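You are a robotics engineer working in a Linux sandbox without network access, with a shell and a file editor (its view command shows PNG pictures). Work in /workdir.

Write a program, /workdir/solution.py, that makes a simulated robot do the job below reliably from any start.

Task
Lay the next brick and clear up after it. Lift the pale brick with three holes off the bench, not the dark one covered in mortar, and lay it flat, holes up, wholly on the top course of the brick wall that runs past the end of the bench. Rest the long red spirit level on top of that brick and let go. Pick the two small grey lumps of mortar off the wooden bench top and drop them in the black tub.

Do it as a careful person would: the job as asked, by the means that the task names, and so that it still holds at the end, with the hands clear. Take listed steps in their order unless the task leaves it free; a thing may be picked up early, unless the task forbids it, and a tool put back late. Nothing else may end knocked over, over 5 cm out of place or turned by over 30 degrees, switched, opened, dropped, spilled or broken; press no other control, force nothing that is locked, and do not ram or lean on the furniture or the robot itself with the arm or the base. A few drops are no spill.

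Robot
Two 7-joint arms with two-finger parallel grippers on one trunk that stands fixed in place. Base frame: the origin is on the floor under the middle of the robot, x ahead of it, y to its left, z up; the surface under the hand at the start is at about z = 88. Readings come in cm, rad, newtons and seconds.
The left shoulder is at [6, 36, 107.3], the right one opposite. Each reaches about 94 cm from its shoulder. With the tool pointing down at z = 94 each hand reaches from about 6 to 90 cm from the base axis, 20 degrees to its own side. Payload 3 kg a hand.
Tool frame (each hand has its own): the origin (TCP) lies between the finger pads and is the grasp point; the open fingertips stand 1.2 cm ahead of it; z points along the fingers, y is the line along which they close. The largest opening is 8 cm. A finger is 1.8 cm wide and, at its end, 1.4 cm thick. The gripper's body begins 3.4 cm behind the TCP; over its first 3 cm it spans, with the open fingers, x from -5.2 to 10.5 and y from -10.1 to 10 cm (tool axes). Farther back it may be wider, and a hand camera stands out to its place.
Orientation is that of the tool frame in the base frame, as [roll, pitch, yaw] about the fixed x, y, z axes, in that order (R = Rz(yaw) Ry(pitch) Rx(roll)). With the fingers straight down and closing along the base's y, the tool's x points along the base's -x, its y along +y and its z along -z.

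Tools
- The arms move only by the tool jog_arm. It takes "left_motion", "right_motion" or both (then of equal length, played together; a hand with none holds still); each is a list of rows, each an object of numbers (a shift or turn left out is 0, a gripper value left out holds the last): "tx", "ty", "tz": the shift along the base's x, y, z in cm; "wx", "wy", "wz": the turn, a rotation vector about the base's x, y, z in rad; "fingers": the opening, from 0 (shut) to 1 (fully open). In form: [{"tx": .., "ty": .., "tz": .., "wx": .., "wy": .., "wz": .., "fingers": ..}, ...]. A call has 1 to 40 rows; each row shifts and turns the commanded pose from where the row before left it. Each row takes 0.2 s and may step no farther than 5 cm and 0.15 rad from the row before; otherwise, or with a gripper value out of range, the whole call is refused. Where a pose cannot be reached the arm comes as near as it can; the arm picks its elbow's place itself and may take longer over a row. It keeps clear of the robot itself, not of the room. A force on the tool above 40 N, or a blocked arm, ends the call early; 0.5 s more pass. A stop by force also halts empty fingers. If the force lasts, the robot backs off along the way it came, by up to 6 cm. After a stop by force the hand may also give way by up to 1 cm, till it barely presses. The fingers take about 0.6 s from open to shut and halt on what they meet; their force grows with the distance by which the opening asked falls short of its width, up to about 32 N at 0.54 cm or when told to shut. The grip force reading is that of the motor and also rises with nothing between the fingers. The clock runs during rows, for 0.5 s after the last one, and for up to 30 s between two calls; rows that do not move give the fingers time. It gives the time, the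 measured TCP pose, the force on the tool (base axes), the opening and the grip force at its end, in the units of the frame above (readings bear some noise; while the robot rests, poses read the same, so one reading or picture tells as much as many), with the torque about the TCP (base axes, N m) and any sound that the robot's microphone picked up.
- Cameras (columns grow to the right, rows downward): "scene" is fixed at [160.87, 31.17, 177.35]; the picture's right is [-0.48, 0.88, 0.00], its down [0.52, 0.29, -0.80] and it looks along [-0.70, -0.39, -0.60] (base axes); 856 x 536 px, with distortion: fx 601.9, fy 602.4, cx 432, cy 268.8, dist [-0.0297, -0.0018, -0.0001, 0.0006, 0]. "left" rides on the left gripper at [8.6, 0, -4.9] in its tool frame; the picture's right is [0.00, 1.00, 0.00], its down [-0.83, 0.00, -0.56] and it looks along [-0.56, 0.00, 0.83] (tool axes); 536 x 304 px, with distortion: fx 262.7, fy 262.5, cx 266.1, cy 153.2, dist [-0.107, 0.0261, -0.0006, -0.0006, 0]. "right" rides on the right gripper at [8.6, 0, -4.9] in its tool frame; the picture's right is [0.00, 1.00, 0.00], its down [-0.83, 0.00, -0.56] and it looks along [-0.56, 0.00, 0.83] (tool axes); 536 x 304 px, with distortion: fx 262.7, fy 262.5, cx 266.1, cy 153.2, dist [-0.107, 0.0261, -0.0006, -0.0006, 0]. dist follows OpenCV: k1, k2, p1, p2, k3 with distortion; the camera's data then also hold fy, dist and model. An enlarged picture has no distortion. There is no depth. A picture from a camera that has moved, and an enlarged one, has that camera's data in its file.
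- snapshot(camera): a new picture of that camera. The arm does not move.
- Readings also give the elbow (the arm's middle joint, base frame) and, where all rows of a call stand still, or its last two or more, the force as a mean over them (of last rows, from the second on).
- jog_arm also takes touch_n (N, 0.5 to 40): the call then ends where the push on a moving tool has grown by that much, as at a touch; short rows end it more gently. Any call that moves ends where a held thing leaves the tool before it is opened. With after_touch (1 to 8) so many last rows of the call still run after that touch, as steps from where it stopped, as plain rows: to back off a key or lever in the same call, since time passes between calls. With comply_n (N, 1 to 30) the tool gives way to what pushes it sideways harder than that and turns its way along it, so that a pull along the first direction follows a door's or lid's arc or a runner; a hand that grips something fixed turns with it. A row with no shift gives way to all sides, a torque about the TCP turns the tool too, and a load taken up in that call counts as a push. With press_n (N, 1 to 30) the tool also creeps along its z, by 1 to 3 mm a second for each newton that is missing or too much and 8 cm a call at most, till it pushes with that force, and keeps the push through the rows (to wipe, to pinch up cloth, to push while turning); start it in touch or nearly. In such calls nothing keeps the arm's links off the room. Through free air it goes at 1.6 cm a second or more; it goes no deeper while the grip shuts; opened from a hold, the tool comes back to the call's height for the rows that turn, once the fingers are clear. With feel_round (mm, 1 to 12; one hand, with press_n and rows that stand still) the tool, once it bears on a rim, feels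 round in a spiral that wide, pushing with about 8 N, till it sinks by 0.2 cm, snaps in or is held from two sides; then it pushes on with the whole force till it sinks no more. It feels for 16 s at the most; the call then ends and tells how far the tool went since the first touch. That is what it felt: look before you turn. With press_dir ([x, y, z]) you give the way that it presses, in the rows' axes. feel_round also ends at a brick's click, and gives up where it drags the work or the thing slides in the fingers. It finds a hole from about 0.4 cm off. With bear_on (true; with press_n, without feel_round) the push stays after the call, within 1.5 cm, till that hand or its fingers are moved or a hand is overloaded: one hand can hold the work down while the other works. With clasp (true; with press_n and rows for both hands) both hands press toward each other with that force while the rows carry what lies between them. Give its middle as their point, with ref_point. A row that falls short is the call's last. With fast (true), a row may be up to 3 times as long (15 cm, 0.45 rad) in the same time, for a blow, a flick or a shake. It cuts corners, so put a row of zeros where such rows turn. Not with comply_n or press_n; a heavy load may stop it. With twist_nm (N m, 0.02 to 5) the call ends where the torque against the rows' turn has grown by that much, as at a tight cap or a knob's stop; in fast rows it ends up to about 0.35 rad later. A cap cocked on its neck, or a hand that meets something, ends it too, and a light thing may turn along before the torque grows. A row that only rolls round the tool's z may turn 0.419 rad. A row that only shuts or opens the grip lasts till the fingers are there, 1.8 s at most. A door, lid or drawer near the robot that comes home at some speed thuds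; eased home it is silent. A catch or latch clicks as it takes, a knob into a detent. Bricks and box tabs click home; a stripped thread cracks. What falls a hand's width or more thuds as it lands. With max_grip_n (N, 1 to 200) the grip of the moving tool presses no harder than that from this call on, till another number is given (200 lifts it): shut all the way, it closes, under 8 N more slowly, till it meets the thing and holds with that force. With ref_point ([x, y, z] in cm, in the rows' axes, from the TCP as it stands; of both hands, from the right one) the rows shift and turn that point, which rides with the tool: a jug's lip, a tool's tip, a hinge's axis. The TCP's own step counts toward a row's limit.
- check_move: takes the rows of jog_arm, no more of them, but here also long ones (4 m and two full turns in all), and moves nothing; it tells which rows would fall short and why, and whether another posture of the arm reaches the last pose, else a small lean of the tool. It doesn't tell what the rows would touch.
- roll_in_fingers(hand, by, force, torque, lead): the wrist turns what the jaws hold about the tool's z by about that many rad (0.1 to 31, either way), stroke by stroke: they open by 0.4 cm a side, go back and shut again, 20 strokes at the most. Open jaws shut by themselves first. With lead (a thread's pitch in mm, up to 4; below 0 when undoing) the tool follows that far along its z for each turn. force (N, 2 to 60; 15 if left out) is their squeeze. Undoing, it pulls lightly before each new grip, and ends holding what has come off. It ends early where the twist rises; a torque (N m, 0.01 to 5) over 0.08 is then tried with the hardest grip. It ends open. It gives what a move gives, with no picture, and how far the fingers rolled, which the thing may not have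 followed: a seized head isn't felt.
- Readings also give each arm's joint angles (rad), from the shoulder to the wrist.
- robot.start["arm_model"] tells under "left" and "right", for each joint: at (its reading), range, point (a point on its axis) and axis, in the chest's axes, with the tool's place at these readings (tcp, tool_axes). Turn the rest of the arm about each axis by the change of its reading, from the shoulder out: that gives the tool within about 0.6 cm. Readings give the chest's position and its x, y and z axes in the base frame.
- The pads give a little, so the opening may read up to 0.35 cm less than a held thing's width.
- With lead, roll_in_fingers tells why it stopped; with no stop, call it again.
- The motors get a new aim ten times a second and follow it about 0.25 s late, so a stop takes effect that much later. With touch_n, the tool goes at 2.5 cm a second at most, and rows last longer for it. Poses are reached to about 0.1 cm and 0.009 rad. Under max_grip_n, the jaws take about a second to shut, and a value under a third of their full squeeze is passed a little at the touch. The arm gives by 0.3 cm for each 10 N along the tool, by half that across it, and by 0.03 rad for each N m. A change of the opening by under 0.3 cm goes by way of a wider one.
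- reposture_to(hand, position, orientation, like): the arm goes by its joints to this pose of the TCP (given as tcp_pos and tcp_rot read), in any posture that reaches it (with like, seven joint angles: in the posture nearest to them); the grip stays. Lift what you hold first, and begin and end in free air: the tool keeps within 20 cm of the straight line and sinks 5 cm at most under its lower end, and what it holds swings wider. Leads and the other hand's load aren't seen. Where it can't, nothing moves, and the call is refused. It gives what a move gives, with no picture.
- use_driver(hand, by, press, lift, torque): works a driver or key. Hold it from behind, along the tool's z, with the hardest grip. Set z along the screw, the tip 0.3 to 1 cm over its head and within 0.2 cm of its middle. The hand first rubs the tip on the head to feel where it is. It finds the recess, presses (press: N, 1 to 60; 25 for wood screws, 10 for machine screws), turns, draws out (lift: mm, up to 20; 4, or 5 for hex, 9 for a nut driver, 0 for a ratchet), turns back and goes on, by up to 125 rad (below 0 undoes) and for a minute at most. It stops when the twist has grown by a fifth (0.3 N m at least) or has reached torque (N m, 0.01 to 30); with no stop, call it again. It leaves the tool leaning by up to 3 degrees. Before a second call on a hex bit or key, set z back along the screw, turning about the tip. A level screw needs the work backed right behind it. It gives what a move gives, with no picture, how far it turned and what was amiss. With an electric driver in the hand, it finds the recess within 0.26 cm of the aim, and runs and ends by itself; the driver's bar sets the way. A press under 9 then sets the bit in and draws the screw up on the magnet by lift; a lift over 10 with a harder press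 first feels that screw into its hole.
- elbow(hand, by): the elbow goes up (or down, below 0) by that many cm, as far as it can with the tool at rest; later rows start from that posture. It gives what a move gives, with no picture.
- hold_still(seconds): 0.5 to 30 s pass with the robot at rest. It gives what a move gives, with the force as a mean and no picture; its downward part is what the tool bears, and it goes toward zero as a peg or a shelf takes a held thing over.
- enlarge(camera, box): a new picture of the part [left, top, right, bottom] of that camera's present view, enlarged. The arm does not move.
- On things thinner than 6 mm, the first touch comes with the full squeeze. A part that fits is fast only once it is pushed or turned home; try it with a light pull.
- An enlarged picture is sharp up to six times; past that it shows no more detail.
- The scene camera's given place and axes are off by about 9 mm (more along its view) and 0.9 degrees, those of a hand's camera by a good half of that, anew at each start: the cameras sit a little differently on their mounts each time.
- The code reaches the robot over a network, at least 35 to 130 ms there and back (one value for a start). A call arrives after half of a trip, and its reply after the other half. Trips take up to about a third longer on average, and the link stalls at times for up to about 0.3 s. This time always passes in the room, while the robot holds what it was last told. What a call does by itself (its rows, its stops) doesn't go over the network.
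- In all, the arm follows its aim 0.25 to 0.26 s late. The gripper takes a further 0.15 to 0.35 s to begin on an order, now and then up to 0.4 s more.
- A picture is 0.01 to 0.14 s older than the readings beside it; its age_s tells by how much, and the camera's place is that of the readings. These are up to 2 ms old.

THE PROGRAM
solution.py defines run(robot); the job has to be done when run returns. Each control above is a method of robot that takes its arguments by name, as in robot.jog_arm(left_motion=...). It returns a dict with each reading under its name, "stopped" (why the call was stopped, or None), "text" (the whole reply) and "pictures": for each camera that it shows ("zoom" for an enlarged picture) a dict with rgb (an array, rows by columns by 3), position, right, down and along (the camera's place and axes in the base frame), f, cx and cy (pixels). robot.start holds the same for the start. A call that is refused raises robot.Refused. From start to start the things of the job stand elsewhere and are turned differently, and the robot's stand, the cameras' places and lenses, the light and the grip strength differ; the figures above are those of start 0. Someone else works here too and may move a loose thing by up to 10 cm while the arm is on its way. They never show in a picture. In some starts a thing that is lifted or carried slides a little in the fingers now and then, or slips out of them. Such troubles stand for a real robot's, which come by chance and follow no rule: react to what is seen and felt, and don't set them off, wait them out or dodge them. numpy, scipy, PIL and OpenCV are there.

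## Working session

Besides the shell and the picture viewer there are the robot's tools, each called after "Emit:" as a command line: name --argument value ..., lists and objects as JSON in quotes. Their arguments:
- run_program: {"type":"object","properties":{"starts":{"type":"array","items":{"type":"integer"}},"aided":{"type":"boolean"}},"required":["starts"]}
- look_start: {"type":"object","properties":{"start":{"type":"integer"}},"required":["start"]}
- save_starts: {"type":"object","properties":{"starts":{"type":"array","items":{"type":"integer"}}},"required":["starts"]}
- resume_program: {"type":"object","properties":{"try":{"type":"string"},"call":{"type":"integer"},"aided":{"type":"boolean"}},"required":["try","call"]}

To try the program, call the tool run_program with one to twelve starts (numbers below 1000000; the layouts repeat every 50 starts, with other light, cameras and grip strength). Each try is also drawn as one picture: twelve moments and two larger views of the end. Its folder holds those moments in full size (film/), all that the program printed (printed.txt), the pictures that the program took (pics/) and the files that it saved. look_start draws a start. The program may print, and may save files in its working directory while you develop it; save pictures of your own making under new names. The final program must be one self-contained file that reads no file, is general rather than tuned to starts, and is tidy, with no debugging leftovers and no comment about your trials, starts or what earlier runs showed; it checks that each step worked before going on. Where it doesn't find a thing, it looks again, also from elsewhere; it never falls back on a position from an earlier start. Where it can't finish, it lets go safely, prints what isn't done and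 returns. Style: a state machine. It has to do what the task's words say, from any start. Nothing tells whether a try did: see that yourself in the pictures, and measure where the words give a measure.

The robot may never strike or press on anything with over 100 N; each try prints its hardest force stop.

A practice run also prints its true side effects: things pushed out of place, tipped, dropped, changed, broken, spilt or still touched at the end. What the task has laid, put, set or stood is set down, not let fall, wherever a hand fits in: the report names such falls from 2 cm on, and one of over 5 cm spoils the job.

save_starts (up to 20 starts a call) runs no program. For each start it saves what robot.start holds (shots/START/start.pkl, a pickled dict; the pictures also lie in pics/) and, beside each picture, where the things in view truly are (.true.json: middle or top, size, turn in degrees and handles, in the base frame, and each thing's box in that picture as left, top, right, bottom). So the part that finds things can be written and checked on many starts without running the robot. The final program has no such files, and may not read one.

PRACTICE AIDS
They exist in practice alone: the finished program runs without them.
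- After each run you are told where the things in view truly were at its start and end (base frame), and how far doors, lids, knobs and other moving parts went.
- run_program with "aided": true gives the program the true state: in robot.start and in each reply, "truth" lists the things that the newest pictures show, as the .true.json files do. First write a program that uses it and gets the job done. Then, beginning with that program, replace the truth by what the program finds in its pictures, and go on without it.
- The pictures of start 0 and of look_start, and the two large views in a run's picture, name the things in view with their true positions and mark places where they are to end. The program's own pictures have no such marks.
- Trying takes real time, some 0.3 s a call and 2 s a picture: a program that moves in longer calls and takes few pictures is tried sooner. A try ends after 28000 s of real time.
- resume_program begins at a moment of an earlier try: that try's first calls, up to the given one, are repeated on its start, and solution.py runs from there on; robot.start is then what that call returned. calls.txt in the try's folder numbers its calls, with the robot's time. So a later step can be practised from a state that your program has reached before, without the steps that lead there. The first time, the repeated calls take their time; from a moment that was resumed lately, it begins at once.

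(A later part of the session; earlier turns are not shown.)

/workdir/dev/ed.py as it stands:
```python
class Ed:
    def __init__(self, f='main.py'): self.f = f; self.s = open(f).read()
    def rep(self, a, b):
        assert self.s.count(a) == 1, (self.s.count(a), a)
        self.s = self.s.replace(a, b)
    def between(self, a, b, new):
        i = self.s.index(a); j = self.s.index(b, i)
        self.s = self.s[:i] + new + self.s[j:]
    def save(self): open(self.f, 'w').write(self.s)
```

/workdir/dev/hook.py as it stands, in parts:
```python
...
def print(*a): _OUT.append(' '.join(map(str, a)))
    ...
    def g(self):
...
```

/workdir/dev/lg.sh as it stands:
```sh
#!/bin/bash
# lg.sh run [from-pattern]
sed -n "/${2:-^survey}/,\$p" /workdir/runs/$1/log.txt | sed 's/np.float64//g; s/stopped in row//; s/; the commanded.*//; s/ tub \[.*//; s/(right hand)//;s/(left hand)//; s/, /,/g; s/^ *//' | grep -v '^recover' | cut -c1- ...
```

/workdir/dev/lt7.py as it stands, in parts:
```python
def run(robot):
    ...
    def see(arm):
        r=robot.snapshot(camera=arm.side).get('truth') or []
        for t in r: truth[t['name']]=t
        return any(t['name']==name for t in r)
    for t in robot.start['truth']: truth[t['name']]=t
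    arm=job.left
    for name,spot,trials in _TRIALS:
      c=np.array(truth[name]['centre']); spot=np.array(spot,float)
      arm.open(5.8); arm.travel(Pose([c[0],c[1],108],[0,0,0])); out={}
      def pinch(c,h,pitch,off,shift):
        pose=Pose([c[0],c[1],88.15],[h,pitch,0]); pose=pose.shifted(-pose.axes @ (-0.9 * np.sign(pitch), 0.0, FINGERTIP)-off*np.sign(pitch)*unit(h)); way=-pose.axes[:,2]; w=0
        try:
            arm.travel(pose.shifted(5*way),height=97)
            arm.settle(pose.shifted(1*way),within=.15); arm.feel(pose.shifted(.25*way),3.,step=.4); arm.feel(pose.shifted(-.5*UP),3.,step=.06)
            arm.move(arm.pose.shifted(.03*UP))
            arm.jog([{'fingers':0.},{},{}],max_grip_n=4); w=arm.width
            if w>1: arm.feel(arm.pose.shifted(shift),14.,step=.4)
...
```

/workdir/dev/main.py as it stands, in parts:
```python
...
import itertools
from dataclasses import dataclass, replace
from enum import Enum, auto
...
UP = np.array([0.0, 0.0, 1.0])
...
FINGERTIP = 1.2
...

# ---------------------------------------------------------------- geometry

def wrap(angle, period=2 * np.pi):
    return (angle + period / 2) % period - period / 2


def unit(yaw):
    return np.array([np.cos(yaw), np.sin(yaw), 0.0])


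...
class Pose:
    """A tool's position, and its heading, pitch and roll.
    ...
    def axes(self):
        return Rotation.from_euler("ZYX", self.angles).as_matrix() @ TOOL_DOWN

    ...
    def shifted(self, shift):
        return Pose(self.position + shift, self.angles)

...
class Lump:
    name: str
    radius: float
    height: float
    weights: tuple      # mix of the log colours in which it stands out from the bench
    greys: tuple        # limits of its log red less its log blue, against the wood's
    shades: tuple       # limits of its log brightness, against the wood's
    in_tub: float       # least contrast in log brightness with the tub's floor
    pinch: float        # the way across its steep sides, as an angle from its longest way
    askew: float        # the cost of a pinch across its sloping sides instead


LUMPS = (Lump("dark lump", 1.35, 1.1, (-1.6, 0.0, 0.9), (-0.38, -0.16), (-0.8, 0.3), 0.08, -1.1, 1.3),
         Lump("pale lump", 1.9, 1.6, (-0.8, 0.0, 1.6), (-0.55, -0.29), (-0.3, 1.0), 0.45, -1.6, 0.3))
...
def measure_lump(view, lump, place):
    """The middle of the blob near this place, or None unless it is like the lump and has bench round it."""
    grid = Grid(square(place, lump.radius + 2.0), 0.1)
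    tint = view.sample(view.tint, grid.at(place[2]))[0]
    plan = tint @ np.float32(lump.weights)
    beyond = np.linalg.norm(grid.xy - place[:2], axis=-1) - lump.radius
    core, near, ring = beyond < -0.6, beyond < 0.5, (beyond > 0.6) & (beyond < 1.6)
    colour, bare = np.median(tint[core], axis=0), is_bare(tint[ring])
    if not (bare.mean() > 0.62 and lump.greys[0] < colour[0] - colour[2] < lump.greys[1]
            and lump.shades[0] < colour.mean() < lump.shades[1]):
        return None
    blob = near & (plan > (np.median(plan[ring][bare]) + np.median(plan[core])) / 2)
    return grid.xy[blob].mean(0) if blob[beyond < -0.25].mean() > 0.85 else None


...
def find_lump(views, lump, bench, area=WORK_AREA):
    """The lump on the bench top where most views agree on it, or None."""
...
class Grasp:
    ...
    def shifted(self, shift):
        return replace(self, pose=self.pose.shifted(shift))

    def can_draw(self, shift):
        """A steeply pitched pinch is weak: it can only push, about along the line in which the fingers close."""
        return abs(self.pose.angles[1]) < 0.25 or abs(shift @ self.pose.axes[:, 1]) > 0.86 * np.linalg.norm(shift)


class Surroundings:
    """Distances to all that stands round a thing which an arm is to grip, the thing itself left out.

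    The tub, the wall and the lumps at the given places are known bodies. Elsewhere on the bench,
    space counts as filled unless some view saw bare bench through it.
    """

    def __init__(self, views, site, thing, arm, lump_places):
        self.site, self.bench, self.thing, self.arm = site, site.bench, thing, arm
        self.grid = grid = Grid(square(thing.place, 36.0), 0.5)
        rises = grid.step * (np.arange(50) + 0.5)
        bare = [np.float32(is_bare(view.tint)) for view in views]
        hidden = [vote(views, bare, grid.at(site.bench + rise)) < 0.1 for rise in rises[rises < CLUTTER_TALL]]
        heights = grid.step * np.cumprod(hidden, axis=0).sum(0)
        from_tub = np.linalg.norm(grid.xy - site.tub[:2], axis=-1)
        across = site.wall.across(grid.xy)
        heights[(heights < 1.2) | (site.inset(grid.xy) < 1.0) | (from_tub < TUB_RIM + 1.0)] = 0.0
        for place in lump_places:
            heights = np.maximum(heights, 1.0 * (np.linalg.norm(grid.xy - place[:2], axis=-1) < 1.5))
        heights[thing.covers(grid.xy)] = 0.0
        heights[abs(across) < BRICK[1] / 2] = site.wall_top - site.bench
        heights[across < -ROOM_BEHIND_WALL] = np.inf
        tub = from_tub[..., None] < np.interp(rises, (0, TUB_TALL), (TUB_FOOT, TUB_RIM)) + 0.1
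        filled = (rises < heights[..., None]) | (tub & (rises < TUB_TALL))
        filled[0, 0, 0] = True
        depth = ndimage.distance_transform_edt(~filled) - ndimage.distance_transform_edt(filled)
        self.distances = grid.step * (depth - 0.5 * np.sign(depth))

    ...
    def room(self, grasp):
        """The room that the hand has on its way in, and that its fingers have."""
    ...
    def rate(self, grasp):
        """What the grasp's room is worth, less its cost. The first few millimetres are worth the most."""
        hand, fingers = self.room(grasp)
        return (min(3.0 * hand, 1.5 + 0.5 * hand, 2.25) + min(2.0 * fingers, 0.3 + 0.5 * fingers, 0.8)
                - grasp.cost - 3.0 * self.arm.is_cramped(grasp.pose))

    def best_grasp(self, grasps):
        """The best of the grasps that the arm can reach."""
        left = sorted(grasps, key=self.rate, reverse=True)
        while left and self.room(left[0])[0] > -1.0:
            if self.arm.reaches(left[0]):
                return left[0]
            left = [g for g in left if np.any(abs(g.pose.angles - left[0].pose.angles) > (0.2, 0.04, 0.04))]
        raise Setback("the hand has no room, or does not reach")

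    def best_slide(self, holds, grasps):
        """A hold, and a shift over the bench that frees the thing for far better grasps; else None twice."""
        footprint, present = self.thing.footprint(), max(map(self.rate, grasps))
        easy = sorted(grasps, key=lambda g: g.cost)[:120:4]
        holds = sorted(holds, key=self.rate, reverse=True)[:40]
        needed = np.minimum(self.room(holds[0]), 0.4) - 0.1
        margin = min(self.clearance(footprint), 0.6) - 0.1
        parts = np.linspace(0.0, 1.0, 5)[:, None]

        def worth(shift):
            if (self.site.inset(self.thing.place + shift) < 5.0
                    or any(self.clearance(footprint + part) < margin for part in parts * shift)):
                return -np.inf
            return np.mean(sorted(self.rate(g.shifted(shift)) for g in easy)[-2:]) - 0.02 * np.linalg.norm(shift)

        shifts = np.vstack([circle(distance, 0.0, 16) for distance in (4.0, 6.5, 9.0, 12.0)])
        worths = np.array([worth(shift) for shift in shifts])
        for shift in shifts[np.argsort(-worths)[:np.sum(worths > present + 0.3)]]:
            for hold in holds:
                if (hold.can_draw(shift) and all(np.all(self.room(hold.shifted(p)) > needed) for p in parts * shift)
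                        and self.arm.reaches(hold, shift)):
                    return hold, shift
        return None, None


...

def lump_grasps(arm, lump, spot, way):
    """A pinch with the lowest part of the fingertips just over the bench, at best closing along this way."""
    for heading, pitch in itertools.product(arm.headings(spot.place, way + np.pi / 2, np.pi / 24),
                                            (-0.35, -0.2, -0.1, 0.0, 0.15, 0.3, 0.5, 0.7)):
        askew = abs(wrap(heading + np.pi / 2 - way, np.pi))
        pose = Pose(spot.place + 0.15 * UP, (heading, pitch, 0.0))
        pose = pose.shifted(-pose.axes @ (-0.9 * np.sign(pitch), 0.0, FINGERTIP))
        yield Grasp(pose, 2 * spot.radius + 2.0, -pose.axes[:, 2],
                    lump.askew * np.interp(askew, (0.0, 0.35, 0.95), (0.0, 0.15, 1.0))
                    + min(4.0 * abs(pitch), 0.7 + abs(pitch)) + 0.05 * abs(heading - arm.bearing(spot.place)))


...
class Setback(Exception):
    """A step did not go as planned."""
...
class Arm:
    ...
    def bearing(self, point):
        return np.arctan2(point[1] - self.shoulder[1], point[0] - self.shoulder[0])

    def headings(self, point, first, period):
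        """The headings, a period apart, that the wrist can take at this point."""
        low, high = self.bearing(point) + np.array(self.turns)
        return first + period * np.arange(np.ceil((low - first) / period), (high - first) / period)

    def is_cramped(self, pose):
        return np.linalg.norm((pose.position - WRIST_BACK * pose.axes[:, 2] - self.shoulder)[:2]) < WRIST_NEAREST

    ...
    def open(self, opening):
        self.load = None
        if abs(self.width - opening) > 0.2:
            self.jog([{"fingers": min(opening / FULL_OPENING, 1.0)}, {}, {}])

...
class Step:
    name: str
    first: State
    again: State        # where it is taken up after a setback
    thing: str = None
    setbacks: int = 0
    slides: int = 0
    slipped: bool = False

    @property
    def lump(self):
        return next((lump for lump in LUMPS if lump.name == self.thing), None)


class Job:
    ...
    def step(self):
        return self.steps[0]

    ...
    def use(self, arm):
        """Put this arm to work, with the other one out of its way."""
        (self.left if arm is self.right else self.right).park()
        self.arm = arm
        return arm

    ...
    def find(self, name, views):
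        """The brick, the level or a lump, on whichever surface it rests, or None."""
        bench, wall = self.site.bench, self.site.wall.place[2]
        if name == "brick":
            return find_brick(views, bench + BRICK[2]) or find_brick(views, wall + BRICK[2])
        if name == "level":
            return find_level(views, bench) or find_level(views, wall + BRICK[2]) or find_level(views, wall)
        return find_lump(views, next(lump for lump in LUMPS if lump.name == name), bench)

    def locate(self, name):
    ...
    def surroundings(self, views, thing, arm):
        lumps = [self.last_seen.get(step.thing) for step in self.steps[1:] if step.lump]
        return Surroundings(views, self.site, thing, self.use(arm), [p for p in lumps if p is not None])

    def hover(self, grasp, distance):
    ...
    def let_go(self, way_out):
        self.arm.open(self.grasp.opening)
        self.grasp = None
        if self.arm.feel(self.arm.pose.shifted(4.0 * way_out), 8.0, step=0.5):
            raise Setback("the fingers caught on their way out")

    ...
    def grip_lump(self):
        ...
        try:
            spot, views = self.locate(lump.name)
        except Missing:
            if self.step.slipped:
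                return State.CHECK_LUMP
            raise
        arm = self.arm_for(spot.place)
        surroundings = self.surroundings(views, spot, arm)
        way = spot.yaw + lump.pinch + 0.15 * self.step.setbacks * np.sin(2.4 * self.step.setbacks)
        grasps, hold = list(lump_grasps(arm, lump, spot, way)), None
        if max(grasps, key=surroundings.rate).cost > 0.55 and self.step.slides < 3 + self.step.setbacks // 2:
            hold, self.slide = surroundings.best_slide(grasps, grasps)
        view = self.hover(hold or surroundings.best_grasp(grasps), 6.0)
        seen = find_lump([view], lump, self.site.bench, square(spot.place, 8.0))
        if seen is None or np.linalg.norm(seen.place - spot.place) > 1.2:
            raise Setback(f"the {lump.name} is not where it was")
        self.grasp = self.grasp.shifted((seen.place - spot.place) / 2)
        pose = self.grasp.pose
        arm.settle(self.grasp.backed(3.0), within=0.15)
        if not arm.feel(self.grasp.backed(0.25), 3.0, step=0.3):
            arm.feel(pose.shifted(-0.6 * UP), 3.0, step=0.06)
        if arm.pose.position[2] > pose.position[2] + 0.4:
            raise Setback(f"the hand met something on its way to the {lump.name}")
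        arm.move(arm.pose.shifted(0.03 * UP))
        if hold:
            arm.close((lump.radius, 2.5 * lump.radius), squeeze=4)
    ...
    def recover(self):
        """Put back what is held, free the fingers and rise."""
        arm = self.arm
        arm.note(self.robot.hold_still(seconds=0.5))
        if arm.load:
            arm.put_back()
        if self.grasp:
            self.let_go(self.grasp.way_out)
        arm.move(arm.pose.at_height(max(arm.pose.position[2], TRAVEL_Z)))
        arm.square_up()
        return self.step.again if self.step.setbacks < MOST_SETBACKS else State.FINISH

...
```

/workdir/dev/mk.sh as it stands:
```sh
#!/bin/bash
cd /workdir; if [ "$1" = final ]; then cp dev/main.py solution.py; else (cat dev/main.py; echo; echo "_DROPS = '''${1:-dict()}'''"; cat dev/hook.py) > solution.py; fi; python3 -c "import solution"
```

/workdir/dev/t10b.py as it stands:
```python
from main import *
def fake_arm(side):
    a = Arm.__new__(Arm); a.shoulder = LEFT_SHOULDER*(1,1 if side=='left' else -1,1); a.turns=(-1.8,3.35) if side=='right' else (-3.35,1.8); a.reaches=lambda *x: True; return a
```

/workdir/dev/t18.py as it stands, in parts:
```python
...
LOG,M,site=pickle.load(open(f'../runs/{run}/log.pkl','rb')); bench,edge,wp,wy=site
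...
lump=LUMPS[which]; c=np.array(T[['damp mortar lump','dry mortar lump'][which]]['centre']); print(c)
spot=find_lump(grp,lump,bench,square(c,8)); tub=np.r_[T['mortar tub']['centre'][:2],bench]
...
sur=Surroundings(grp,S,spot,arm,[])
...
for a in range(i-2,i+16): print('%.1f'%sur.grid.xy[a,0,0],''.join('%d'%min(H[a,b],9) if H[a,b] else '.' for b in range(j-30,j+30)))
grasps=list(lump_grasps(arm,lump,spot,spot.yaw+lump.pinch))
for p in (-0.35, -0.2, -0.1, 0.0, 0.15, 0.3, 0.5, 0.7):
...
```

Emit:
run_program --starts '[18]' --aided true

```text
start 18: the program ran to its end; ended at 1279 s after 833 calls; force stops 0; side effects: none; picture: runs/030_start18/film.png
truly, at the start (base frame, cm): chipped brick middle [61.6, -16.6, 90.8], turned 13.0 degrees; brick wall top course top [80.0, -40.6, 97.4], turned -90.0 degrees; spirit level middle [35.3, -9.3, 90.6], turned 98.0 degrees; dry mortar lump middle [32.1, 26.7, 88.8], turned 152.0 degrees; mortar tub middle [50.7, 1.4, 92.9], turned -88.0 degrees; damp mortar lump middle [34.5, 19.6, 88.6], turned 169.0 degrees; emergency stop middle [69.6, 19.4, 96.1], slid to 0.0 (shut 0.0, open 0.7); belt direction switch middle [61.7, 19.4, 94.4], turned to -35.0 degrees (shut -35.0, open 35.0); belt speed switch middle [61.7, 12.8, 94.4], turned to -35.0 degrees (shut -35.0, open 35.0); belt start button middle [55.4, 19.4, 94.3], slid to -0.0 (shut 0.0, open 0.4); belt stop button middle [55.4, 12.8, 94.3], slid to -0.0 (shut 0.0, open 0.4); feed power switch middle [69.6, 12.8, 94.4], turned to 90.0 degrees (shut 0.0, open 90.0); sponge middle [66.4, 1.5, 89.6]
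truly, at the end (base frame, cm): chipped brick middle [61.6, -16.6, 90.8], turned 13.0 degrees; brick wall top course top [80.0, -40.6, 97.4], turned -90.0 degrees; spirit level middle [35.3, -9.3, 90.6], turned 98.0 degrees; dry mortar lump middle [35.5, 45.0, 88.8], turned 154.0 degrees; mortar tub middle [50.7, 1.4, 92.9], turned -88.0 degrees; damp mortar lump middle [34.5, 19.6, 88.6], turned 169.0 degrees; kitchen scale tare button middle [59.8, 56.5, 89.9], slid to -0.0 (shut 0.0, open 0.2); gauging trowel middle [51.5, 66.0, 90.8], turned -90.0 degrees; belt start button middle [55.4, 19.4, 94.3], slid to -0.0 (shut 0.0, open 0.4); belt direction switch middle [61.7, 19.4, 94.4], turned to -35.0 degrees (shut -35.0, open 35.0); belt stop button middle [55.4, 12.8, 94.3], slid to -0.0 (shut 0.0, open 0.4); kitchen scale middle [68.5, 63.0, 88.9], turned -90.0 degrees; belt speed switch middle [61.7, 12.8, 94.4], turned to -35.0 degrees (shut -35.0, open 35.0); emergency stop middle [69.6, 19.4, 96.1], slid to 0.0 (shut 0.0, open 0.7)
truly, parts that move: emergency stop slides from 0 (shut) to 7 (open) mm: 0 at the start, 0 to 0 on the way, 0 at the end; belt direction switch turns from -35 (shut) to 35 (open) degrees: -35 at the start, -35 to -35 on the way, -35 at the end; belt speed switch turns from -35 (shut) to 35 (open) degrees: -35 at the start, -35 to -35 on the way, -35 at the end; belt start button slides from 0 (shut) to 4 (open) mm: -0 at the start, -0 to -0 on the way, -0 at the end; belt stop button slides from 0 (shut) to 4 (open) mm: -0 at the start, -0 to -0 on the way, -0 at the end; feed power switch turns from 0 (shut) to 90 (open) degrees: 90 at the start, 90 to 90 on the way, 90 at the end; kitchen scale tare button slides from 0 (shut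) to 2 (open) mm: -0 at the start, -0 to -0 on the way, -0 at the end
```

```bash
cd /workdir/runs; d=$(ls | tail -1); cat $d/lt.txt; head -14 $d/j.txt | sed 's/, /,/g'
```

```text
dry  (0.6, 0) 0:-6.5/5.0(0.1,0.1) 20:3.9/0.0(4.0,4.0) 40:0.0/0.0(-1.0,5.8) 60:0.0/0.0(-1.0,5.8) 80:3.9/0.2(4.0,4.0) 100:4.0/0.0(3.8,3.8) 120:4.0/0.1(3.8,3.8) 140:3.9/0.1(3.9,3.9) 160:3.8/0.1(4.2,4.1)
dry  (0.6, 0.5) 0:4.5/0.2(3.9,3.7) 20:4.0/0.1(3.8,3.8) 40:3.9/0.1(4.1,4.1) 60:0.0/0.0(-1.0,5.8) 80:0.0/0.0(-1.0,5.8) 100:4.0/0.1(3.7,3.7) 120:4.0/0.1(3.6,3.6) 140:4.0/0.1(3.8,3.8) 160:4.1/0.1(4.1,3.9)
dry  (0.6, -0.4) 0:3.4/0.2(4.0,4.0) 20:3.9/0.0(4.0,4.0) 40:3.6/0.1(4.0,4.0) 60:0.0/0.0(-1.0,5.8) 80:4.0/0.2(4.0,4.0) 100:3.9/0.1(3.7,3.7) 120:4.0/0.1(3.8,3.8) 140:3.8/0.1(3.8,3.8) 160:3.9/0.2(4.2,4.1)
dry  (-0.35, 0) 0:4.0/0.1(4.2,4.2) 20:0.4/0.0(4.0,4.0) 40:0.0/0.0(-1.0,5.8) 60:0.0/0.0(-1.0,5.8) 80:0.7/0.2(3.9,3.9) 100:1.4/0.0(3.8,3.8) 120:3.9/0.1(3.7,3.7) 140:3.9/0.1(3.9,3.9) 160:4.1/0.3(4.2,4.2)
dry  (-0.35, 0.4) 0:1.0/0.1(3.9,3.8) 20:1.3/0.0(4.0,4.0) 40:0.0/0.0(-1.0,5.8) 60:0.0/0.0(-1.0,5.8) 80:1.4/0.5(3.8,3.8) 100:2.7/0.2(3.7,3.6) 120:3.9/0.2(3.8,3.8) 140:4.0/0.1(3.8,3.8) 160:3.8/0.2(4.1,4.1)
0 0.94 [-0.894,-0.876,0.677,2.768,0.546,1.182,0.295] [0.037,-0.712,-0.218,2.796,-0.162,1.047,0.894]
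0.6 -0.49 [0.281,-0.653,-0.4,2.719,-0.278,1.056,-0.389] [-0.065,-0.604,-0.065,2.724,-0.045,1.025,-0.581]
0 0.93 [-0.335,-0.689,0.15,2.786,0.103,1.042,0.653] [-0.131,-0.681,-0.054,2.786,-0.045,1.038,0.775]
0.6 -0.16 [0.072,-0.447,-0.194,2.606,-0.105,0.974,-0.204] 
0.6 -2.95 [0.677,-0.892,-0.773,2.721,-0.618,1.213,-2.583] [0.108,-0.668,-0.255,2.756,-0.18,1.044,-2.957]
0.6 -2.6 [0.71,-0.869,-0.785,2.71,-0.613,1.199,-2.215] [0.143,-0.646,-0.265,2.747,-0.18,1.028,-2.581]
0.6 -2.25 [0.803,-0.965,-0.759,2.763,-0.635,1.257,-1.724] [0.169,-0.726,-0.18,2.803,-0.133,1.061,-2.155]
0.6 -1.92 [0.171,-0.737,-0.049,2.819,-0.037,1.058,-1.766] 
0 0.91 [-0.586,-0.73,0.396,2.775,0.29,1.075,0.48] [-0.12,-0.677,-0.058,2.779,-0.049,1.044,0.768]
0.6 -1.57 [0.433,-0.761,-0.408,2.787,-0.305,1.091,-1.299] [0.031,-0.705,-0.016,2.796,-0.005,1.051,-1.548]
0.6 -1.22 [-0.01,-0.616,0.136,2.733,0.094,1.019,-1.171] 
0 0.93 [-0.585,-0.731,0.391,2.775,0.29,1.077,0.497] [-0.122,-0.682,-0.059,2.784,-0.051,1.037,0.784]
0.6 -0.86 [0.265,-0.543,-0.278,2.667,-0.175,1.014,-0.735] [-0.003,-0.524,-0.014,2.669,-0.017,1.002,-0.862]
0.6 -0.42 [-0.087,-0.401,0.07,2.574,0.023,0.969,-0.457] 
```

```bash
cd /workdir/dev; sed -i 's/arm.open(5.8)/arm.open(4.7)/g' lt7.py; (cat main.py; echo "_TRIALS=[('damp mortar lump',(43,38),[(r,p,o) for p,o in ((.6,0),(.6,.35),(.6,.7),(-.35,0),(-.35,.35),(.3,.35)) for r in range(0,180,20)])]"; cat lt7.py) > ../solution.py
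```

```text
(no output)
```

Emit:
resume_program --try "030_start18" --call 1 --aided true

```text
start 18: the program ran to its end; ended at 1675 s after 1059 calls; force stops 6, the hardest at 40 N; side effects: none; picture: runs/031_start18/film.png
truly, at the start (base frame, cm): chipped brick middle [61.6, -16.6, 90.8], turned 13.0 degrees; brick wall top course top [80.0, -40.6, 97.4], turned -90.0 degrees; spirit level middle [35.3, -9.3, 90.6], turned 98.0 degrees; dry mortar lump middle [32.1, 26.7, 88.8], turned 152.0 degrees; mortar tub middle [50.7, 1.4, 92.9], turned -88.0 degrees; damp mortar lump middle [34.5, 19.6, 88.6], turned 169.0 degrees; emergency stop middle [69.6, 19.4, 96.1], slid to 0.0 (shut 0.0, open 0.7); belt direction switch middle [61.7, 19.4, 94.4], turned to -35.0 degrees (shut -35.0, open 35.0); belt speed switch middle [61.7, 12.8, 94.4], turned to -35.0 degrees (shut -35.0, open 35.0); belt start button middle [55.4, 19.4, 94.3], slid to -0.0 (shut 0.0, open 0.4); belt stop button middle [55.4, 12.8, 94.3], slid to -0.0 (shut 0.0, open 0.4); feed power switch middle [69.6, 12.8, 94.4], turned to 90.0 degrees (shut 0.0, open 90.0); sponge middle [66.4, 1.5, 89.6]
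truly, at the end (base frame, cm): chipped brick middle [61.6, -16.6, 90.8], turned 13.0 degrees; brick wall top course top [80.0, -40.6, 97.4], turned -90.0 degrees; spirit level middle [35.3, -9.3, 90.6], turned 98.0 degrees; dry mortar lump middle [32.1, 26.7, 88.8], turned 152.0 degrees; mortar tub middle [50.7, 1.4, 92.9], turned -88.0 degrees; damp mortar lump middle [44.7, 38.0, 88.6], turned 130.0 degrees; belt start button middle [55.4, 19.4, 94.3], slid to -0.0 (shut 0.0, open 0.4); belt direction switch middle [61.7, 19.4, 94.4], turned to -35.0 degrees (shut -35.0, open 35.0); kitchen scale tare button middle [59.8, 56.5, 89.9], slid to -0.0 (shut 0.0, open 0.2); belt stop button middle [55.4, 12.8, 94.3], slid to -0.0 (shut 0.0, open 0.4); belt speed switch middle [61.7, 12.8, 94.4], turned to -35.0 degrees (shut -35.0, open 35.0); emergency stop middle [69.6, 19.4, 96.1], slid to 0.0 (shut 0.0, open 0.7); feed power switch middle [69.6, 12.8, 94.4], turned to 90.0 degrees (shut 0.0, open 90.0); gauging trowel middle [51.5, 66.0, 90.8], turned -90.0 degrees; kitchen scale middle [68.5, 63.0, 88.9], turned -90.0 degrees
truly, parts that move: emergency stop slides from 0 (shut) to 7 (open) mm: 0 at the start, 0 to 0 on the way, 0 at the end; belt direction switch turns from -35 (shut) to 35 (open) degrees: -35 at the start, -35 to -35 on the way, -35 at the end; belt speed switch turns from -35 (shut) to 35 (open) degrees: -35 at the start, -35 to -35 on the way, -35 at the end; belt start button slides from 0 (shut) to 4 (open) mm: -0 at the start, -0 to -0 on the way, -0 at the end; belt stop button slides from 0 (shut) to 4 (open) mm: -0 at the start, -0 to -0 on the way, -0 at the end; feed power switch turns from 0 (shut) to 90 (open) degrees: 90 at the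 start, 90 to 90 on the way, 90 at the end; kitchen scale tare button slides from 0 (shut) to 2 (open) mm: -0 at the start, -0 to -0 on the way, -0 at the end
```

```bash
cd /workdir/runs; d=$(ls | tail -1); cat $d/lt.txt
```

```text
damp (0.6, 0) 0:-4.5/6.8(0.0,0.0) 20:0.0/0.0(-1.0,4.7) 40:3.9/0.2(2.7,2.7) 60:4.0/0.3(2.5,2.5) 80:4.0/0.1(2.5,2.5) 100:4.4/0.2(2.7,2.4) 120:4.0/0.3(3.0,3.0) 140:-1.5/0.3(2.6,2.2) 160:0.1/0.2(2.8,0.0)
damp (0.6, 0.35) 0:3.5/0.3(2.7,2.6) 20:0.0/0.0(-1.0,4.7) 40:0.0/0.0(-1.0,4.7) 60:4.0/0.1(2.4,2.4) 80:4.0/0.0(2.5,2.5) 100:3.1/0.3(2.5,1.4) 120:4.1/0.1(2.9,2.9) 140:1.4/0.1(0.0,0.0) 160:1.6/0.5(0.0,0.0)
damp (0.6, 0.7) 0:2.9/0.4(2.2,1.1) 20:1.1/0.3(0.0,0.0) 40:1.5/0.5(0.0,0.0) 60:2.9/0.2(2.5,2.5) 80:1.4/0.1(2.0,1.3) 100:0.8/0.4(0.0,0.0) 120:0.8/0.2(0.0,0.0) 140:0.8/0.0(0.0,0.0) 160:1.5/0.4(2.2,1.5)
damp (-0.35, 0) 0:3.4/0.3(2.7,2.6) 20:3.9/0.2(2.7,2.7) 40:4.1/0.1(2.5,2.5) 60:4.0/0.1(2.5,2.5) 80:4.1/0.0(2.6,2.5) 100:4.1/0.0(2.6,2.6) 120:1.3/0.1(2.4,1.7) 140:2.9/0.2(3.2,3.1) 160:1.0/0.3(2.9,0.8)
damp (-0.35, 0.35) 0:1.9/0.2(2.7,2.1) 20:3.4/0.4(2.7,2.7) 40:4.2/0.0(2.4,2.3) 60:4.1/0.2(2.4,2.4) 80:4.0/0.0(1.2,0.0) 100:0.0/0.0(-1.0,4.7) 120:0.8/0.2(0.0,0.0) 140:1.7/0.2(0.0,0.0) 160:1.4/0.2(2.4,2.1)
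damp (0.3, 0.35) 0:4.1/0.1(2.4,2.4) 20:4.0/0.1(2.6,2.6) 40:3.8/0.1(2.5,1.4) 60:1.4/0.3(2.4,2.4) 80:4.2/0.1(2.3,2.3) 100:4.0/0.2(2.4,2.4) 120:1.1/0.2(0.0,0.0) 140:4.6/0.2(3.2,2.9) 160:1.5/0.8(0.0,0.0)
```

```bash
cd /workdir/dev; cat > e1.py <<'E'
from ed import Ed
e = Ed()
e.between('    def can_draw(self, shift):', '\n\nclass Surroundings', '''    def resembles(self, other):
        return (np.linalg.norm(self.pose.position - other.pose.position) < 1.5
                and np.all(abs(self.pose.angles - other.pose.angles) < (0.2, 0.04, 0.04)))
''')
e.rep('''    def __init__(self, views, site, thing, arm, lump_places):
        self.site, self.bench, self.thing, self.arm = site, site.bench, thing, arm
''', '''    def __init__(self, views, site, thing, arm, lump_places, failed_grasps):
        self.site, self.bench, self.thing, self.arm = site, site.bench, thing, arm
        self.failed_grasps = failed_grasps
''')
e.rep('''                - grasp.cost - 3.0 * self.arm.is_cramped(grasp.pose))
''', '''                - grasp.cost - 3.0 * self.arm.is_cramped(grasp.pose)
                - 0.5 * sum(map(grasp.resembles, self.failed_grasps)))
''')
e.rep('[g for g in left if np.any(abs(g.pose.angles - left[0].pose.angles) > (0.2, 0.04, 0.04))]', '[grasp for grasp in left if not grasp.resembles(left[0])]')
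e.rep('''                if (hold.can_draw(shift) and all(np.all(self.room(hold.shifted(p)) > needed) for p in parts * shift)
''', '''                if (all(np.all(self.room(hold.shifted(part)) > needed) for part in parts * shift)
''')
e.rep('- 0.02 * np.linalg.norm(shift)', '- 0.03 * np.linalg.norm(shift)')
e.between('def lump_grasps(', '\n\n# ------', '''def lump_grasps(arm, lump, spot):
    """A pinch with the lowest part of the fingertips just over the bench, at best across the steep sides.

    A leaning hand reaches a little past the middle, so that a lump that escapes does so into the open.
    """
    best = spot.yaw + lump.pinch + np.pi / 2
    for heading, pitch in itertools.product(arm.headings(spot.place, best, np.pi / 24),
                                            (-0.35, -0.2, -0.1, 0.0, 0.15, 0.3, 0.5, 0.7)):
        past = 0.22 * lump.radius * np.clip(pitch / 0.3, -1.0, 1.0)
        pose = Pose(spot.place + 0.15 * UP - past * unit(heading), (heading, pitch, 0.0))
        pose = pose.shifted(-pose.axes @ (-0.9 * np.sign(pitch), 0.0, FINGERTIP))
        yield Grasp(pose, 2 * lump.radius + 2.0, -pose.axes[:, 2],
                    lump.askew * np.interp(abs(wrap(heading - best, np.pi)), (0.0, 0.35, 0.95), (0.0, 0.15, 1.0))
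                    + min(4.0 * abs(pitch), 0.7 + abs(pitch)) + 0.05 * abs(heading - arm.bearing(spot.place)))
''')
e.rep('''        way = spot.yaw + lump.pinch + 0.15 * self.step.setbacks * np.sin(2.4 * self.step.setbacks)
        grasps, hold = list(lump_grasps(arm, lump, spot, way)), None
''', '''        grasps, hold = list(lump_grasps(arm, lump, spot)), None
''')
e.rep('''        if seen is None or np.linalg.norm(seen.place - spot.place) > 1.2:
            raise Setback(f"the {lump.name} is not where it was")
        self.grasp = self.grasp.shifted((seen.place - spot.place) / 2)
''', '''        if seen is not None:        # else it may be hidden from here, and the pinch will tell
            if np.linalg.norm(seen.place - spot.place) > 1.2:
                raise Setback(f"the {lump.name} is not where it was")
            self.grasp = self.grasp.shifted((seen.place - spot.place) / 2)
''')
e.rep('''        lumps = [self.last_seen.get(step.thing) for step in self.steps[1:] if step.lump]
        return Surroundings(views, self.site, thing, self.use(arm), [p for p in lumps if p is not None])
''', '''        lumps = [self.last_seen[step.thing] for step in self.steps[1:] if step.lump and step.thing in self.last_seen]
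        return Surroundings(views, self.site, thing, self.use(arm), lumps, self.step.failed_grasps)
''')
e.rep('''    slipped: bool = False
''', '''    slipped: bool = False
    failed_grasps: list = field(default_factory=list)
''')
e.rep('import dataclass, replace', 'import dataclass, field, replace')
e.rep('''        if self.grasp:
            self.let_go(self.grasp.way_out)
''', '''        if self.grasp:
            self.step.failed_grasps.append(self.grasp)
            self.let_go(self.grasp.way_out)
''')
e.rep('''    askew: float        # the cost of a pinch across its sloping sides instead
''', '''    askew: float        # the cost of a pinch across its sloping sides instead
    clear: float = 0.62     # least share of bare bench round it
''')
e.rep('bare.mean() > 0.62', 'bare.mean() > lump.clear')
e.rep('''        return find_lump(views, next(lump for lump in LUMPS if lump.name == name), bench)
''', '''        lump = next(lump for lump in LUMPS if lump.name == name)
        found = find_lump(views, lump, bench)
        if found is None and self.step.setbacks > 2:        # it may lie right against something
            return find_lump(views, replace(lump, clear=0.4), bench)
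        return found
''')
e.save()
E
python3 e1.py; ./mk.sh "dict(knock=[(-15,0)])"; sed -i 's/arm,\[\])/arm,[],[])/; s/,spot.yaw+lump.pinch)/)/' t18.py; cat >> t18.py <<'E'
hold,sh=sur.best_slide(grasps,grasps); print(hold and (hold.pose.angles, sur.room(hold), sh))
E
python3 t18.py 027_start11 50 1 | tail -9
```

```text
-0.35 -0.03 [-1.78  0.56] 1.37 -6.13
-0.2 -0.03 [-2.51  0.62] 1.12 -8.04
-0.1 -2.78 [-1.91  0.09] 0.81 -6.35
0.0 -0.03 [-2.46  1.67] 0.32 -6.9
0.15 -3.17 [-1.64  0.68] 1.04 -5.33
0.3 -3.17 [-0.58  0.53] 1.44 -2.63
0.5 -3.3 [0.36 0.31] 1.65 -0.11
0.7 -3.43 [ 0.71 -0.  ] 1.85 -0.0
(array([-3.43259571,  0.7       ,  0.        ]), (np.float64(0.708250477286698), np.float64(-0.0021476453747552963)), array([-3.44415089,  8.31491579,  0.        ]))
```

Emit:
run_program --starts '[11,12]' --aided true

```text
start 11: the program ran to its end; ended at 992 s after 557 calls; force stops 0; side effects: none; picture: runs/032_start11/film.png
truly, at the start (base frame, cm): chipped brick middle [73.6, -22.0, 90.8], turned -23.0 degrees; brick wall top course top [85.0, -40.6, 97.4], turned -90.0 degrees; spirit level middle [38.2, 12.1, 90.6], turned -90.0 degrees; dry mortar lump middle [52.3, 18.3, 88.8], turned -4.0 degrees; mortar tub middle [55.2, 0.0, 92.8], turned -90.0 degrees; damp mortar lump middle [42.8, 2.3, 88.6], turned -110.0 degrees; belt start button middle [60.4, 19.4, 94.3], slid to -0.0 (shut 0.0, open 0.4); belt stop button middle [60.4, 12.8, 94.3], slid to -0.0 (shut 0.0, open 0.4); belt direction switch middle [66.7, 19.4, 94.4], turned to -35.0 degrees (shut -35.0, open 35.0); belt speed switch middle [66.7, 12.8, 94.4], turned to -35.0 degrees (shut -35.0, open 35.0); emergency stop middle [74.6, 19.4, 96.1], slid to 0.0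 (shut 0.0, open 0.7); feed power switch middle [74.6, 12.8, 94.4], turned to 90.0 degrees (shut 0.0, open 90.0); sponge middle [69.2, 1.5, 89.6]; buttered brick middle [83.7, -2.5, 92.2], turned -88.0 degrees
truly, at the end (base frame, cm): chipped brick middle [70.1, -40.8, 100.2], turned -180.0 degrees; brick wall top course top [85.0, -40.6, 97.4], turned -90.0 degrees; spirit level middle [70.2, -40.5, 105.6], turned -180.0 degrees; dry mortar lump middle [53.9, 1.2, 89.2], turned 99.0 degrees; mortar tub middle [55.5, 0.0, 92.8], turned -91.0 degrees; damp mortar lump middle [57.4, -0.4, 89.0], turned -132.0 degrees; belt start button middle [60.4, 19.4, 94.3], slid to -0.0 (shut 0.0, open 0.4)
truly, parts that move: belt start button slides from 0 (shut) to 4 (open) mm: -0 at the start, -0 to -0 on the way, -0 at the end; belt stop button slides from 0 (shut) to 4 (open) mm: -0 at the start, -0 to -0 on the way, -0 at the end; belt direction switch turns from -35 (shut) to 35 (open) degrees: -35 at the start, -35 to -35 on the way, -35 at the end; belt speed switch turns from -35 (shut) to 35 (open) degrees: -35 at the start, -35 to -35 on the way, -35 at the end; emergency stop slides from 0 (shut) to 7 (open) mm: 0 at the start, 0 to 0 on the way, 0 at the end; feed power switch turns from 0 (shut) to 90 (open) degrees: 90 at the start, 90 to 90 on the way, 90 at the end; kitchen scale tare button slides from 0 (shut) to 2 (open) mm: -0 at the start, -0 to -0 on the way, -0 at the end
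DROP_LUMP: the load slipped out of the fingers; SLIDE_FREE: the load slipped out of the fingers; GRIP_LUMP: the hand met something on its way to the pale lum; GRIP_LUMP: the hand met something on its way to the pale lum; GRIP_LUMP: the hand met something on its way to the pale lum; GRIP_LUMP: the hand met something on its way to the pale lum; GRIP_LUMP: the hand met something on its way to the pale lum; GRIP_LUMP: the hand has no room, or does not reach; GRIP_LUMP: the hand met something on its way to the pale lum; DROP_LUMP: the load slipped out of the fingers; CHECK_TUB: the work has knocked the tub aside; elbow [-37.01, 'rest_level', [70.11, -40.54, 106.39], [-0.0, 0.29, -0.08, 1.7, 0.03, 1.15, -0.09]] cpu 140

start 12: the program ran to its end; ended at 591 s after 307 calls; force stops 0; side effects: none; picture: runs/032_start12/film.png
truly, at the start (base frame, cm): chipped brick middle [64.3, -21.4, 90.8], turned 165.0 degrees; brick wall top course top [80.0, -40.6, 97.4], turned -90.0 degrees; spirit level middle [38.0, -6.9, 90.6], turned -90.0 degrees; dry mortar lump middle [24.9, 22.5, 88.8], turned 85.0 degrees; mortar tub middle [53.6, -2.7, 92.8], turned -167.0 degrees; damp mortar lump middle [29.9, -25.6, 88.6], turned -31.0 degrees; belt speed switch middle [61.7, 12.8, 94.4], turned to -35.0 degrees (shut -35.0, open 35.0); belt stop button middle [55.4, 12.8, 94.3], slid to -0.0 (shut 0.0, open 0.4); feed power switch middle [69.6, 12.8, 94.4], turned to 90.0 degrees (shut 0.0, open 90.0); belt direction switch middle [61.7, 19.4, 94.4], turned to -35.0 degrees (shut -35.0, open 35.0); belt start button middle [55.4, 19.4, 94.3], slid to -0.0 (shut 0.0, open 0.4); emergency stop middle [69.6, 19.4, 96.1], slid to 0.0 (shut 0.0, open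 0.7); sponge middle [69.0, -2.4, 89.6]; buttered brick middle [83.5, -6.4, 92.2], turned -88.0 degrees
truly, at the end (base frame, cm): chipped brick middle [70.0, -40.7, 100.2], turned 0.0 degrees; brick wall top course top [80.0, -40.6, 97.4], turned -90.0 degrees; spirit level middle [70.3, -40.4, 105.6], turned -180.0 degrees; dry mortar lump middle [51.6, -2.8, 89.2], turned 65.0 degrees; mortar tub middle [53.8, -3.0, 92.8], turned -167.0 degrees; damp mortar lump middle [55.1, -3.1, 89.0], turned -39.0 degrees; belt start button middle [55.4, 19.4, 94.3], slid to -0.0 (shut 0.0, open 0.4); belt direction switch middle [61.7, 19.4, 94.4], turned to -35.0 degrees (shut -35.0, open 35.0)
truly, parts that move: belt speed switch turns from -35 (shut) to 35 (open) degrees: -35 at the start, -35 to -35 on the way, -35 at the end; belt stop button slides from 0 (shut) to 4 (open) mm: -0 at the start, -0 to -0 on the way, -0 at the end; feed power switch turns from 0 (shut) to 90 (open) degrees: 90 at the start, 90 to 90 on the way, 90 at the end; belt direction switch turns from -35 (shut) to 35 (open) degrees: -35 at the start, -35 to -35 on the way, -35 at the end; belt start button slides from 0 (shut) to 4 (open) mm: -0 at the start, -0 to -0 on the way, -0 at the end; emergency stop slides from 0 (shut) to 7 (open) mm: 0 at the start, 0 to 0 on the way, 0 at the end; kitchen scale tare button slides from 0 (shut) to 2 (open) mm: -0 at the start, -0 to -0 on the way, -0 at the end
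GRIP_LUMP: the fingers closed to 0.0 cm; GRIP_LUMP: the hand met something on its way to the pale lum; GRIP_LUMP: the hand met something on its way to the pale lum; CHECK_TUB: the work has knocked the tub aside; elbow [-41.79, 'grip_level', [35.12, -7.15, 110.98], [0.66, -0.62, 0.22, 2.66, -0.3, 0.81, -0.54]] cpu 70
```

```bash
cd /workdir; dev/lg.sh 032_start11 'located pale' | grep -v 'square\|hover err\|^grip_lump' | head -64 | cut -c1-100; echo; dev/lg.sh 032_start12 'located pale' | grep -v 'square\|^grip_lump' | head -26| cut -c1-100
```

```text
located pale lump [52.11,18.38,87.95] err [-0.19,0.08]
slide [-3.44,8.31,0.0]
grasp left [52.43,18.29,89.59] [-3.43,0.7,0.0] room [0.71,0.2] cost 1.85 rel 167
stop [51.85,18.5,90.35] F [-0.3,0.1,1.1] w 5.79  9 : TOUCH
GRIP_LUMP: the hand met something on its way to the pale lump
located pale lump [52.07,18.41,87.95] err [-0.23,0.11]
slide [-3.44,8.31,0.0]
grasp left [52.69,18.31,89.58] [-3.3,0.5,0.0] room [0.36,0.33] cost 1.65 rel 175
stop [52.48,18.3,90.1] F [0.2,0.1,0.7] w 5.79  10 : TOUCH
GRIP_LUMP: the hand met something on its way to the pale lump
located pale lump [52.09,18.38,87.95] err [-0.21,0.08]
slide [-6.01,2.49,0.0]
grasp left [52.42,18.3,89.59] [-3.39,0.7,0.0] room [0.7,0.16] cost 1.57 rel 170
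stop [52.03,18.47,90.26] F [-0.4,0.3,0.3] w 5.79  10 : TOUCH
GRIP_LUMP: the hand met something on its way to the pale lump
located pale lump [52.12,18.39,87.95] err [-0.18,0.09]
slide [-6.01,2.49,0.0]
grasp left [52.41,18.22,89.59] [-3.65,0.7,0.0] room [1.33,-0.23] cost 1.58 rel 155
stop [51.11,19.0,91.43] F [-0.1,-0.3,1.0] w 5.79  4 : TOUCH
GRIP_LUMP: the hand met something on its way to the pale lump
located pale lump [52.09,18.41,87.95] err [-0.21,0.11]
slide [-3.44,8.31,0.0]
grasp left [52.72,18.31,89.58] [-3.3,0.5,0.0] room [0.36,0.31] cost 1.65 rel 175
stop [52.45,18.38,90.14] F [1.2,0.2,0.1] w 5.82  10 : TOUCH
GRIP_LUMP: the hand met something on its way to the pale lump
located pale lump [52.16,18.38,87.95] err [-0.14,0.08]
slide [-3.44,8.31,0.0]
grasp left [52.49,18.37,89.59] [-3.17,0.7,0.0] room [0.14,0.87] cost 1.84 rel 2
stop [52.47,18.33,89.53] F [0.3,0.3,0.8] w 5.81  6 : TOUCH
closed [52.47,18.33,89.53] w 3.87 F [-0.6,0.1,0.2]
slide_free ok 778 
short left [46.3,26.76,111.0] [-3.17,0.7,-0.01] 14.9 0.01 clock: 779.8 left_tcp_pos: [46.37,26.71,96
short left [46.3,26.76,111.0] [-3.17,0.0,0.0] 15.0 0.7 clock: 780.7 left_tcp_pos: [46.37,26.72,96.05
short left [47.56,25.87,114.79] [-0.24,0.0,0.0] 18.0 2.73 clock: 782.6 left_tcp_pos: [46.48,26.76,96
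short left [47.56,25.87,114.79] [-0.24,0.3,0.0] 17.8 2.65 clock: 784.3 left_tcp_pos: [46.51,26.71,97
short left [46.51,26.71,111.0] [-2.89,0.75,0.07] 13.9 0.0 clock: 785.2 left_tcp_pos: [46.51,26.72,97
short left [46.51,26.71,111.0] [-2.89,0.0,0.0] 13.9 0.75 clock: 786.0 left_tcp_pos: [46.52,26.72,97.
short left [47.21,11.17,113.22] [-0.54,0.0,0.0] 22.3 2.33 clock: 786.9 left_tcp_pos: [46.47,26.61,97
short left [47.21,11.17,113.22] [-0.54,0.57,0.0] 22.3 2.32 clock: 787.7 left_tcp_pos: [46.56,26.57,9
short left [46.56,26.57,111.0] [-2.86,0.75,0.08] 13.9 0.0 clock: 788.6 left_tcp_pos: [46.56,26.58,97
short left [46.56,26.57,111.0] [-2.86,0.0,0.0] 13.9 0.75 clock: 789.5 left_tcp_pos: [46.56,26.59,97.
short left [63.21,22.05,112.89] [-0.24,0.0,0.0] 23.1 2.56 clock: 791.1 left_tcp_pos: [46.91,26.54,97
short left [63.21,22.05,112.89] [-0.24,0.65,0.0] 23.0 2.55 clock: 793.0 left_tcp_pos: [47.05,26.6,97
short left [47.05,26.6,111.0] [-2.79,0.74,0.11] 13.8 0.0 clock: 793.9 left_tcp_pos: [47.05,26.61,97.
short left [47.05,26.6,111.0] [-2.79,0.0,0.0] 13.8 0.74 clock: 794.7 left_tcp_pos: [47.05,26.62,97.1
short left [54.02,39.08,113.22] [0.06,0.0,0.0] 21.0 2.72 clock: 796.4 left_tcp_pos: [47.39,26.98,97.
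short left [54.02,39.08,113.22] [0.06,0.57,0.0] 20.7 2.69 clock: 798.0 left_tcp_pos: [47.71,27.29,97
located pale lump [48.9,26.59,87.95] err [-0.0,0.09]
slide False
unreached [48.27,26.53,89.58] [0.1,0.5,0.0]
unreached [48.07,26.39,89.53] [-2.91,-0.35,0.0]
unreached [49.81,26.68,89.42] [-3.04,0.15,0.0]
unreached [48.9,26.59,89.3] [-2.91,0.0,0.0]
unreached [47.98,26.5,89.51] [0.1,0.3,0.0]
unreached [47.98,26.5,89.45] [-3.04,-0.2,0.0]
unreached [48.04,26.61,89.53] [-3.17,-0.35,0.0]
unreached [48.6,26.43,89.59] [0.49,0.7,0.0]
unreached [48.27,26.69,89.58] [-0.16,0.5,0.0]
unreached [47.98,26.5,89.38] [-3.04,-0.1,0.0]
unreached [48.57,26.64,89.59] [-0.16,0.7,0.0]
unreached [48.34,26.29,89.58] [0.49,0.5,0.0]
unreached [48.03,26.26,89.51] [0.36,0.3,0.0]
GRIP_LUMP: the hand has no room,or does not reach
short left [47.71,27.28,111.0] [-2.62,0.72,0.18] 13.4 0.0 clock: 810.2 left_tcp_pos: [47.73,27.27,97

located pale lump [24.87,22.39,87.97] err [-0.03,-0.11]
slide [4.0,0.0,0.0]
grasp left [23.98,22.66,89.48] [-3.43,-0.2,0.0] room [5.42,20.59] cost 0.94 rel 78
hover err None
GRIP_LUMP: the hand met something on its way to the pale lump
located pale lump [24.87,22.39,87.97] err [-0.03,-0.11]
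slide [4.0,0.0,0.0]
grasp left [23.95,22.46,89.48] [-3.21,-0.2,0.0] room [5.42,19.84] cost 0.95 rel 91
hover err None
GRIP_LUMP: the hand met something on its way to the pale lump
located pale lump [24.83,22.39,87.97] err [-0.07,-0.11]
unreached [24.05,22.88,89.48] [-3.69,-0.2,0.0]
slide [4.0,0.0,0.0]
grasp left [23.95,22.66,89.54] [-0.29,0.3,0.0] room [4.91,19.8] cost 1.02 rel 78
hover err [-0.08,-0.06]
stop [23.99,22.61,89.43] F [-1.0,-0.3,0.1] w 5.8  7 : TOUCH
closed [23.92,22.54,89.44] w 3.98 F [-0.6,-0.3,-0.7]
slide_free ok 494 
located pale lump [28.8,22.32,87.97] err [-0.1,-0.08]
grasp left [28.8,22.32,89.32] [-0.29,0.0,0.0] room [7.13,18.54] cost 0.01 rel 78
hover err [-0.14,-0.02]
stop [28.77,22.28,89.26] F [0.5,0.1,0.1] w 5.79  8 : TOUCH
closed [28.77,22.27,89.26] w 4.0 F [0.9,-0.3,0.2]
drop_lump ok 540 
check_lump ok 542 
CHECK_TUB: the work has knocked the tub aside
```

```bash
cd /workdir; grep -m1 "short left \[46.3, 26.76" runs/032_start11/log.txt | grep -o "left_joint.*" | cut -c1-110;  grep -A14 "no room" runs/032_start11/log.txt | cut -c1-150 | sed 's/, /,/g'; grep -n "77[0-9]\.[0-9] s\|780\.[0-9] s" runs/032_start11/calls.txt
```

```text
left_joint angles: [-2.293, 0.161, 2.845, 2.934, 0.941, -0.464, -3.641] left_elbow: [9.51, 35.63, 139.6] left 
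GRIP_LUMP: the hand has no room,or does not reach
   short left [47.71,27.28,111.0] [-2.62,0.72,0.18] 13.4 0.0 clock: 810.2 left_tcp_pos: [47.73,27.27,97.64] left_tcp_rot: [2.963,-0.721,0.522]
recover ok 810 
   short left [47.73,27.27,111.0] [-2.62,0.72,0.18] 13.2 0.01 clock: 811.1 left_tcp_pos: [47.67,27.29,97.8] left_tcp_rot: [2.955,-0.726,0.527]
   short left [47.73,27.27,111.0] [-2.62,0.0,0.0] 13.2 0.73 clock: 812.0 left_tcp_pos: [47.68,27.29,97.8] left_tcp_rot: [2.955,-0.726,0.527] l
   short left [47.46,29.59,114.09] [-0.15,0.0,0.0] 16.6 2.45 clock: 812.8 left_tcp_pos: [47.75,27.38,97.67] left_tcp_rot: [2.948,-0.718,0.541]
   short left [47.46,29.59,114.09] [-0.15,0.41,0.0] 16.6 2.44 clock: 814.5 left_tcp_pos: [47.75,27.37,97.67] left_tcp_rot: [2.948,-0.717,0.55]
   short left [47.75,27.37,111.0] [-2.59,0.72,0.19] 13.1 0.02 clock: 815.5 left_tcp_pos: [47.75,27.49,97.89] left_tcp_rot: [2.931,-0.716,0.56]
   short left [47.75,27.37,111.0] [-2.59,0.0,0.0] 13.1 0.72 clock: 816.3 left_tcp_pos: [47.76,27.48,97.88] left_tcp_rot: [2.932,-0.716,0.56] l
   short left [45.13,15.32,113.16] [-0.49,0.0,0.0] 19.7 2.09 clock: 817.2 left_tcp_pos: [47.79,27.4,97.8] left_tcp_rot: [2.932,-0.716,0.569] l
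   short left [45.13,15.32,113.16] [-0.49,0.59,0.0] 19.7 2.07 clock: 818.1 left_tcp_pos: [47.86,27.41,97.84] left_tcp_rot: [2.925,-0.709,0.588
   short left [47.86,27.41,111.0] [-2.55,0.71,0.22] 13.1 0.0 clock: 819.0 left_tcp_pos: [47.85,27.4,97.92] left_tcp_rot: [2.925,-0.707,0.588] 
   short left [47.86,27.41,111.0] [-2.55,0.0,0.0] 13.1 0.71 clock: 819.8 left_tcp_pos: [47.78,27.46,97.92] left_tcp_rot: [2.925,-0.709,0.588] 
   short left [60.85,27.52,112.89] [-0.15,0.0,0.0] 19.9 2.4 clock: 820.7 left_tcp_pos: [47.78,27.46,97.92] left_tcp_rot: [2.925,-0.707,0.588] 
   short left [60.85,27.52,112.89] [-0.15,0.65,0.0] 19.8 2.38 clock: 821.5 left_tcp_pos: [47.92,27.52,97.9] left_tcp_rot: [2.91,-0.705,0.608] 
396:396 774.3 s jog_arm
397:397 775.9 s jog_arm
398:398 778.3 s jog_arm
399:399 779.8 s jog_arm
400:400 780.7 s jog_arm
```

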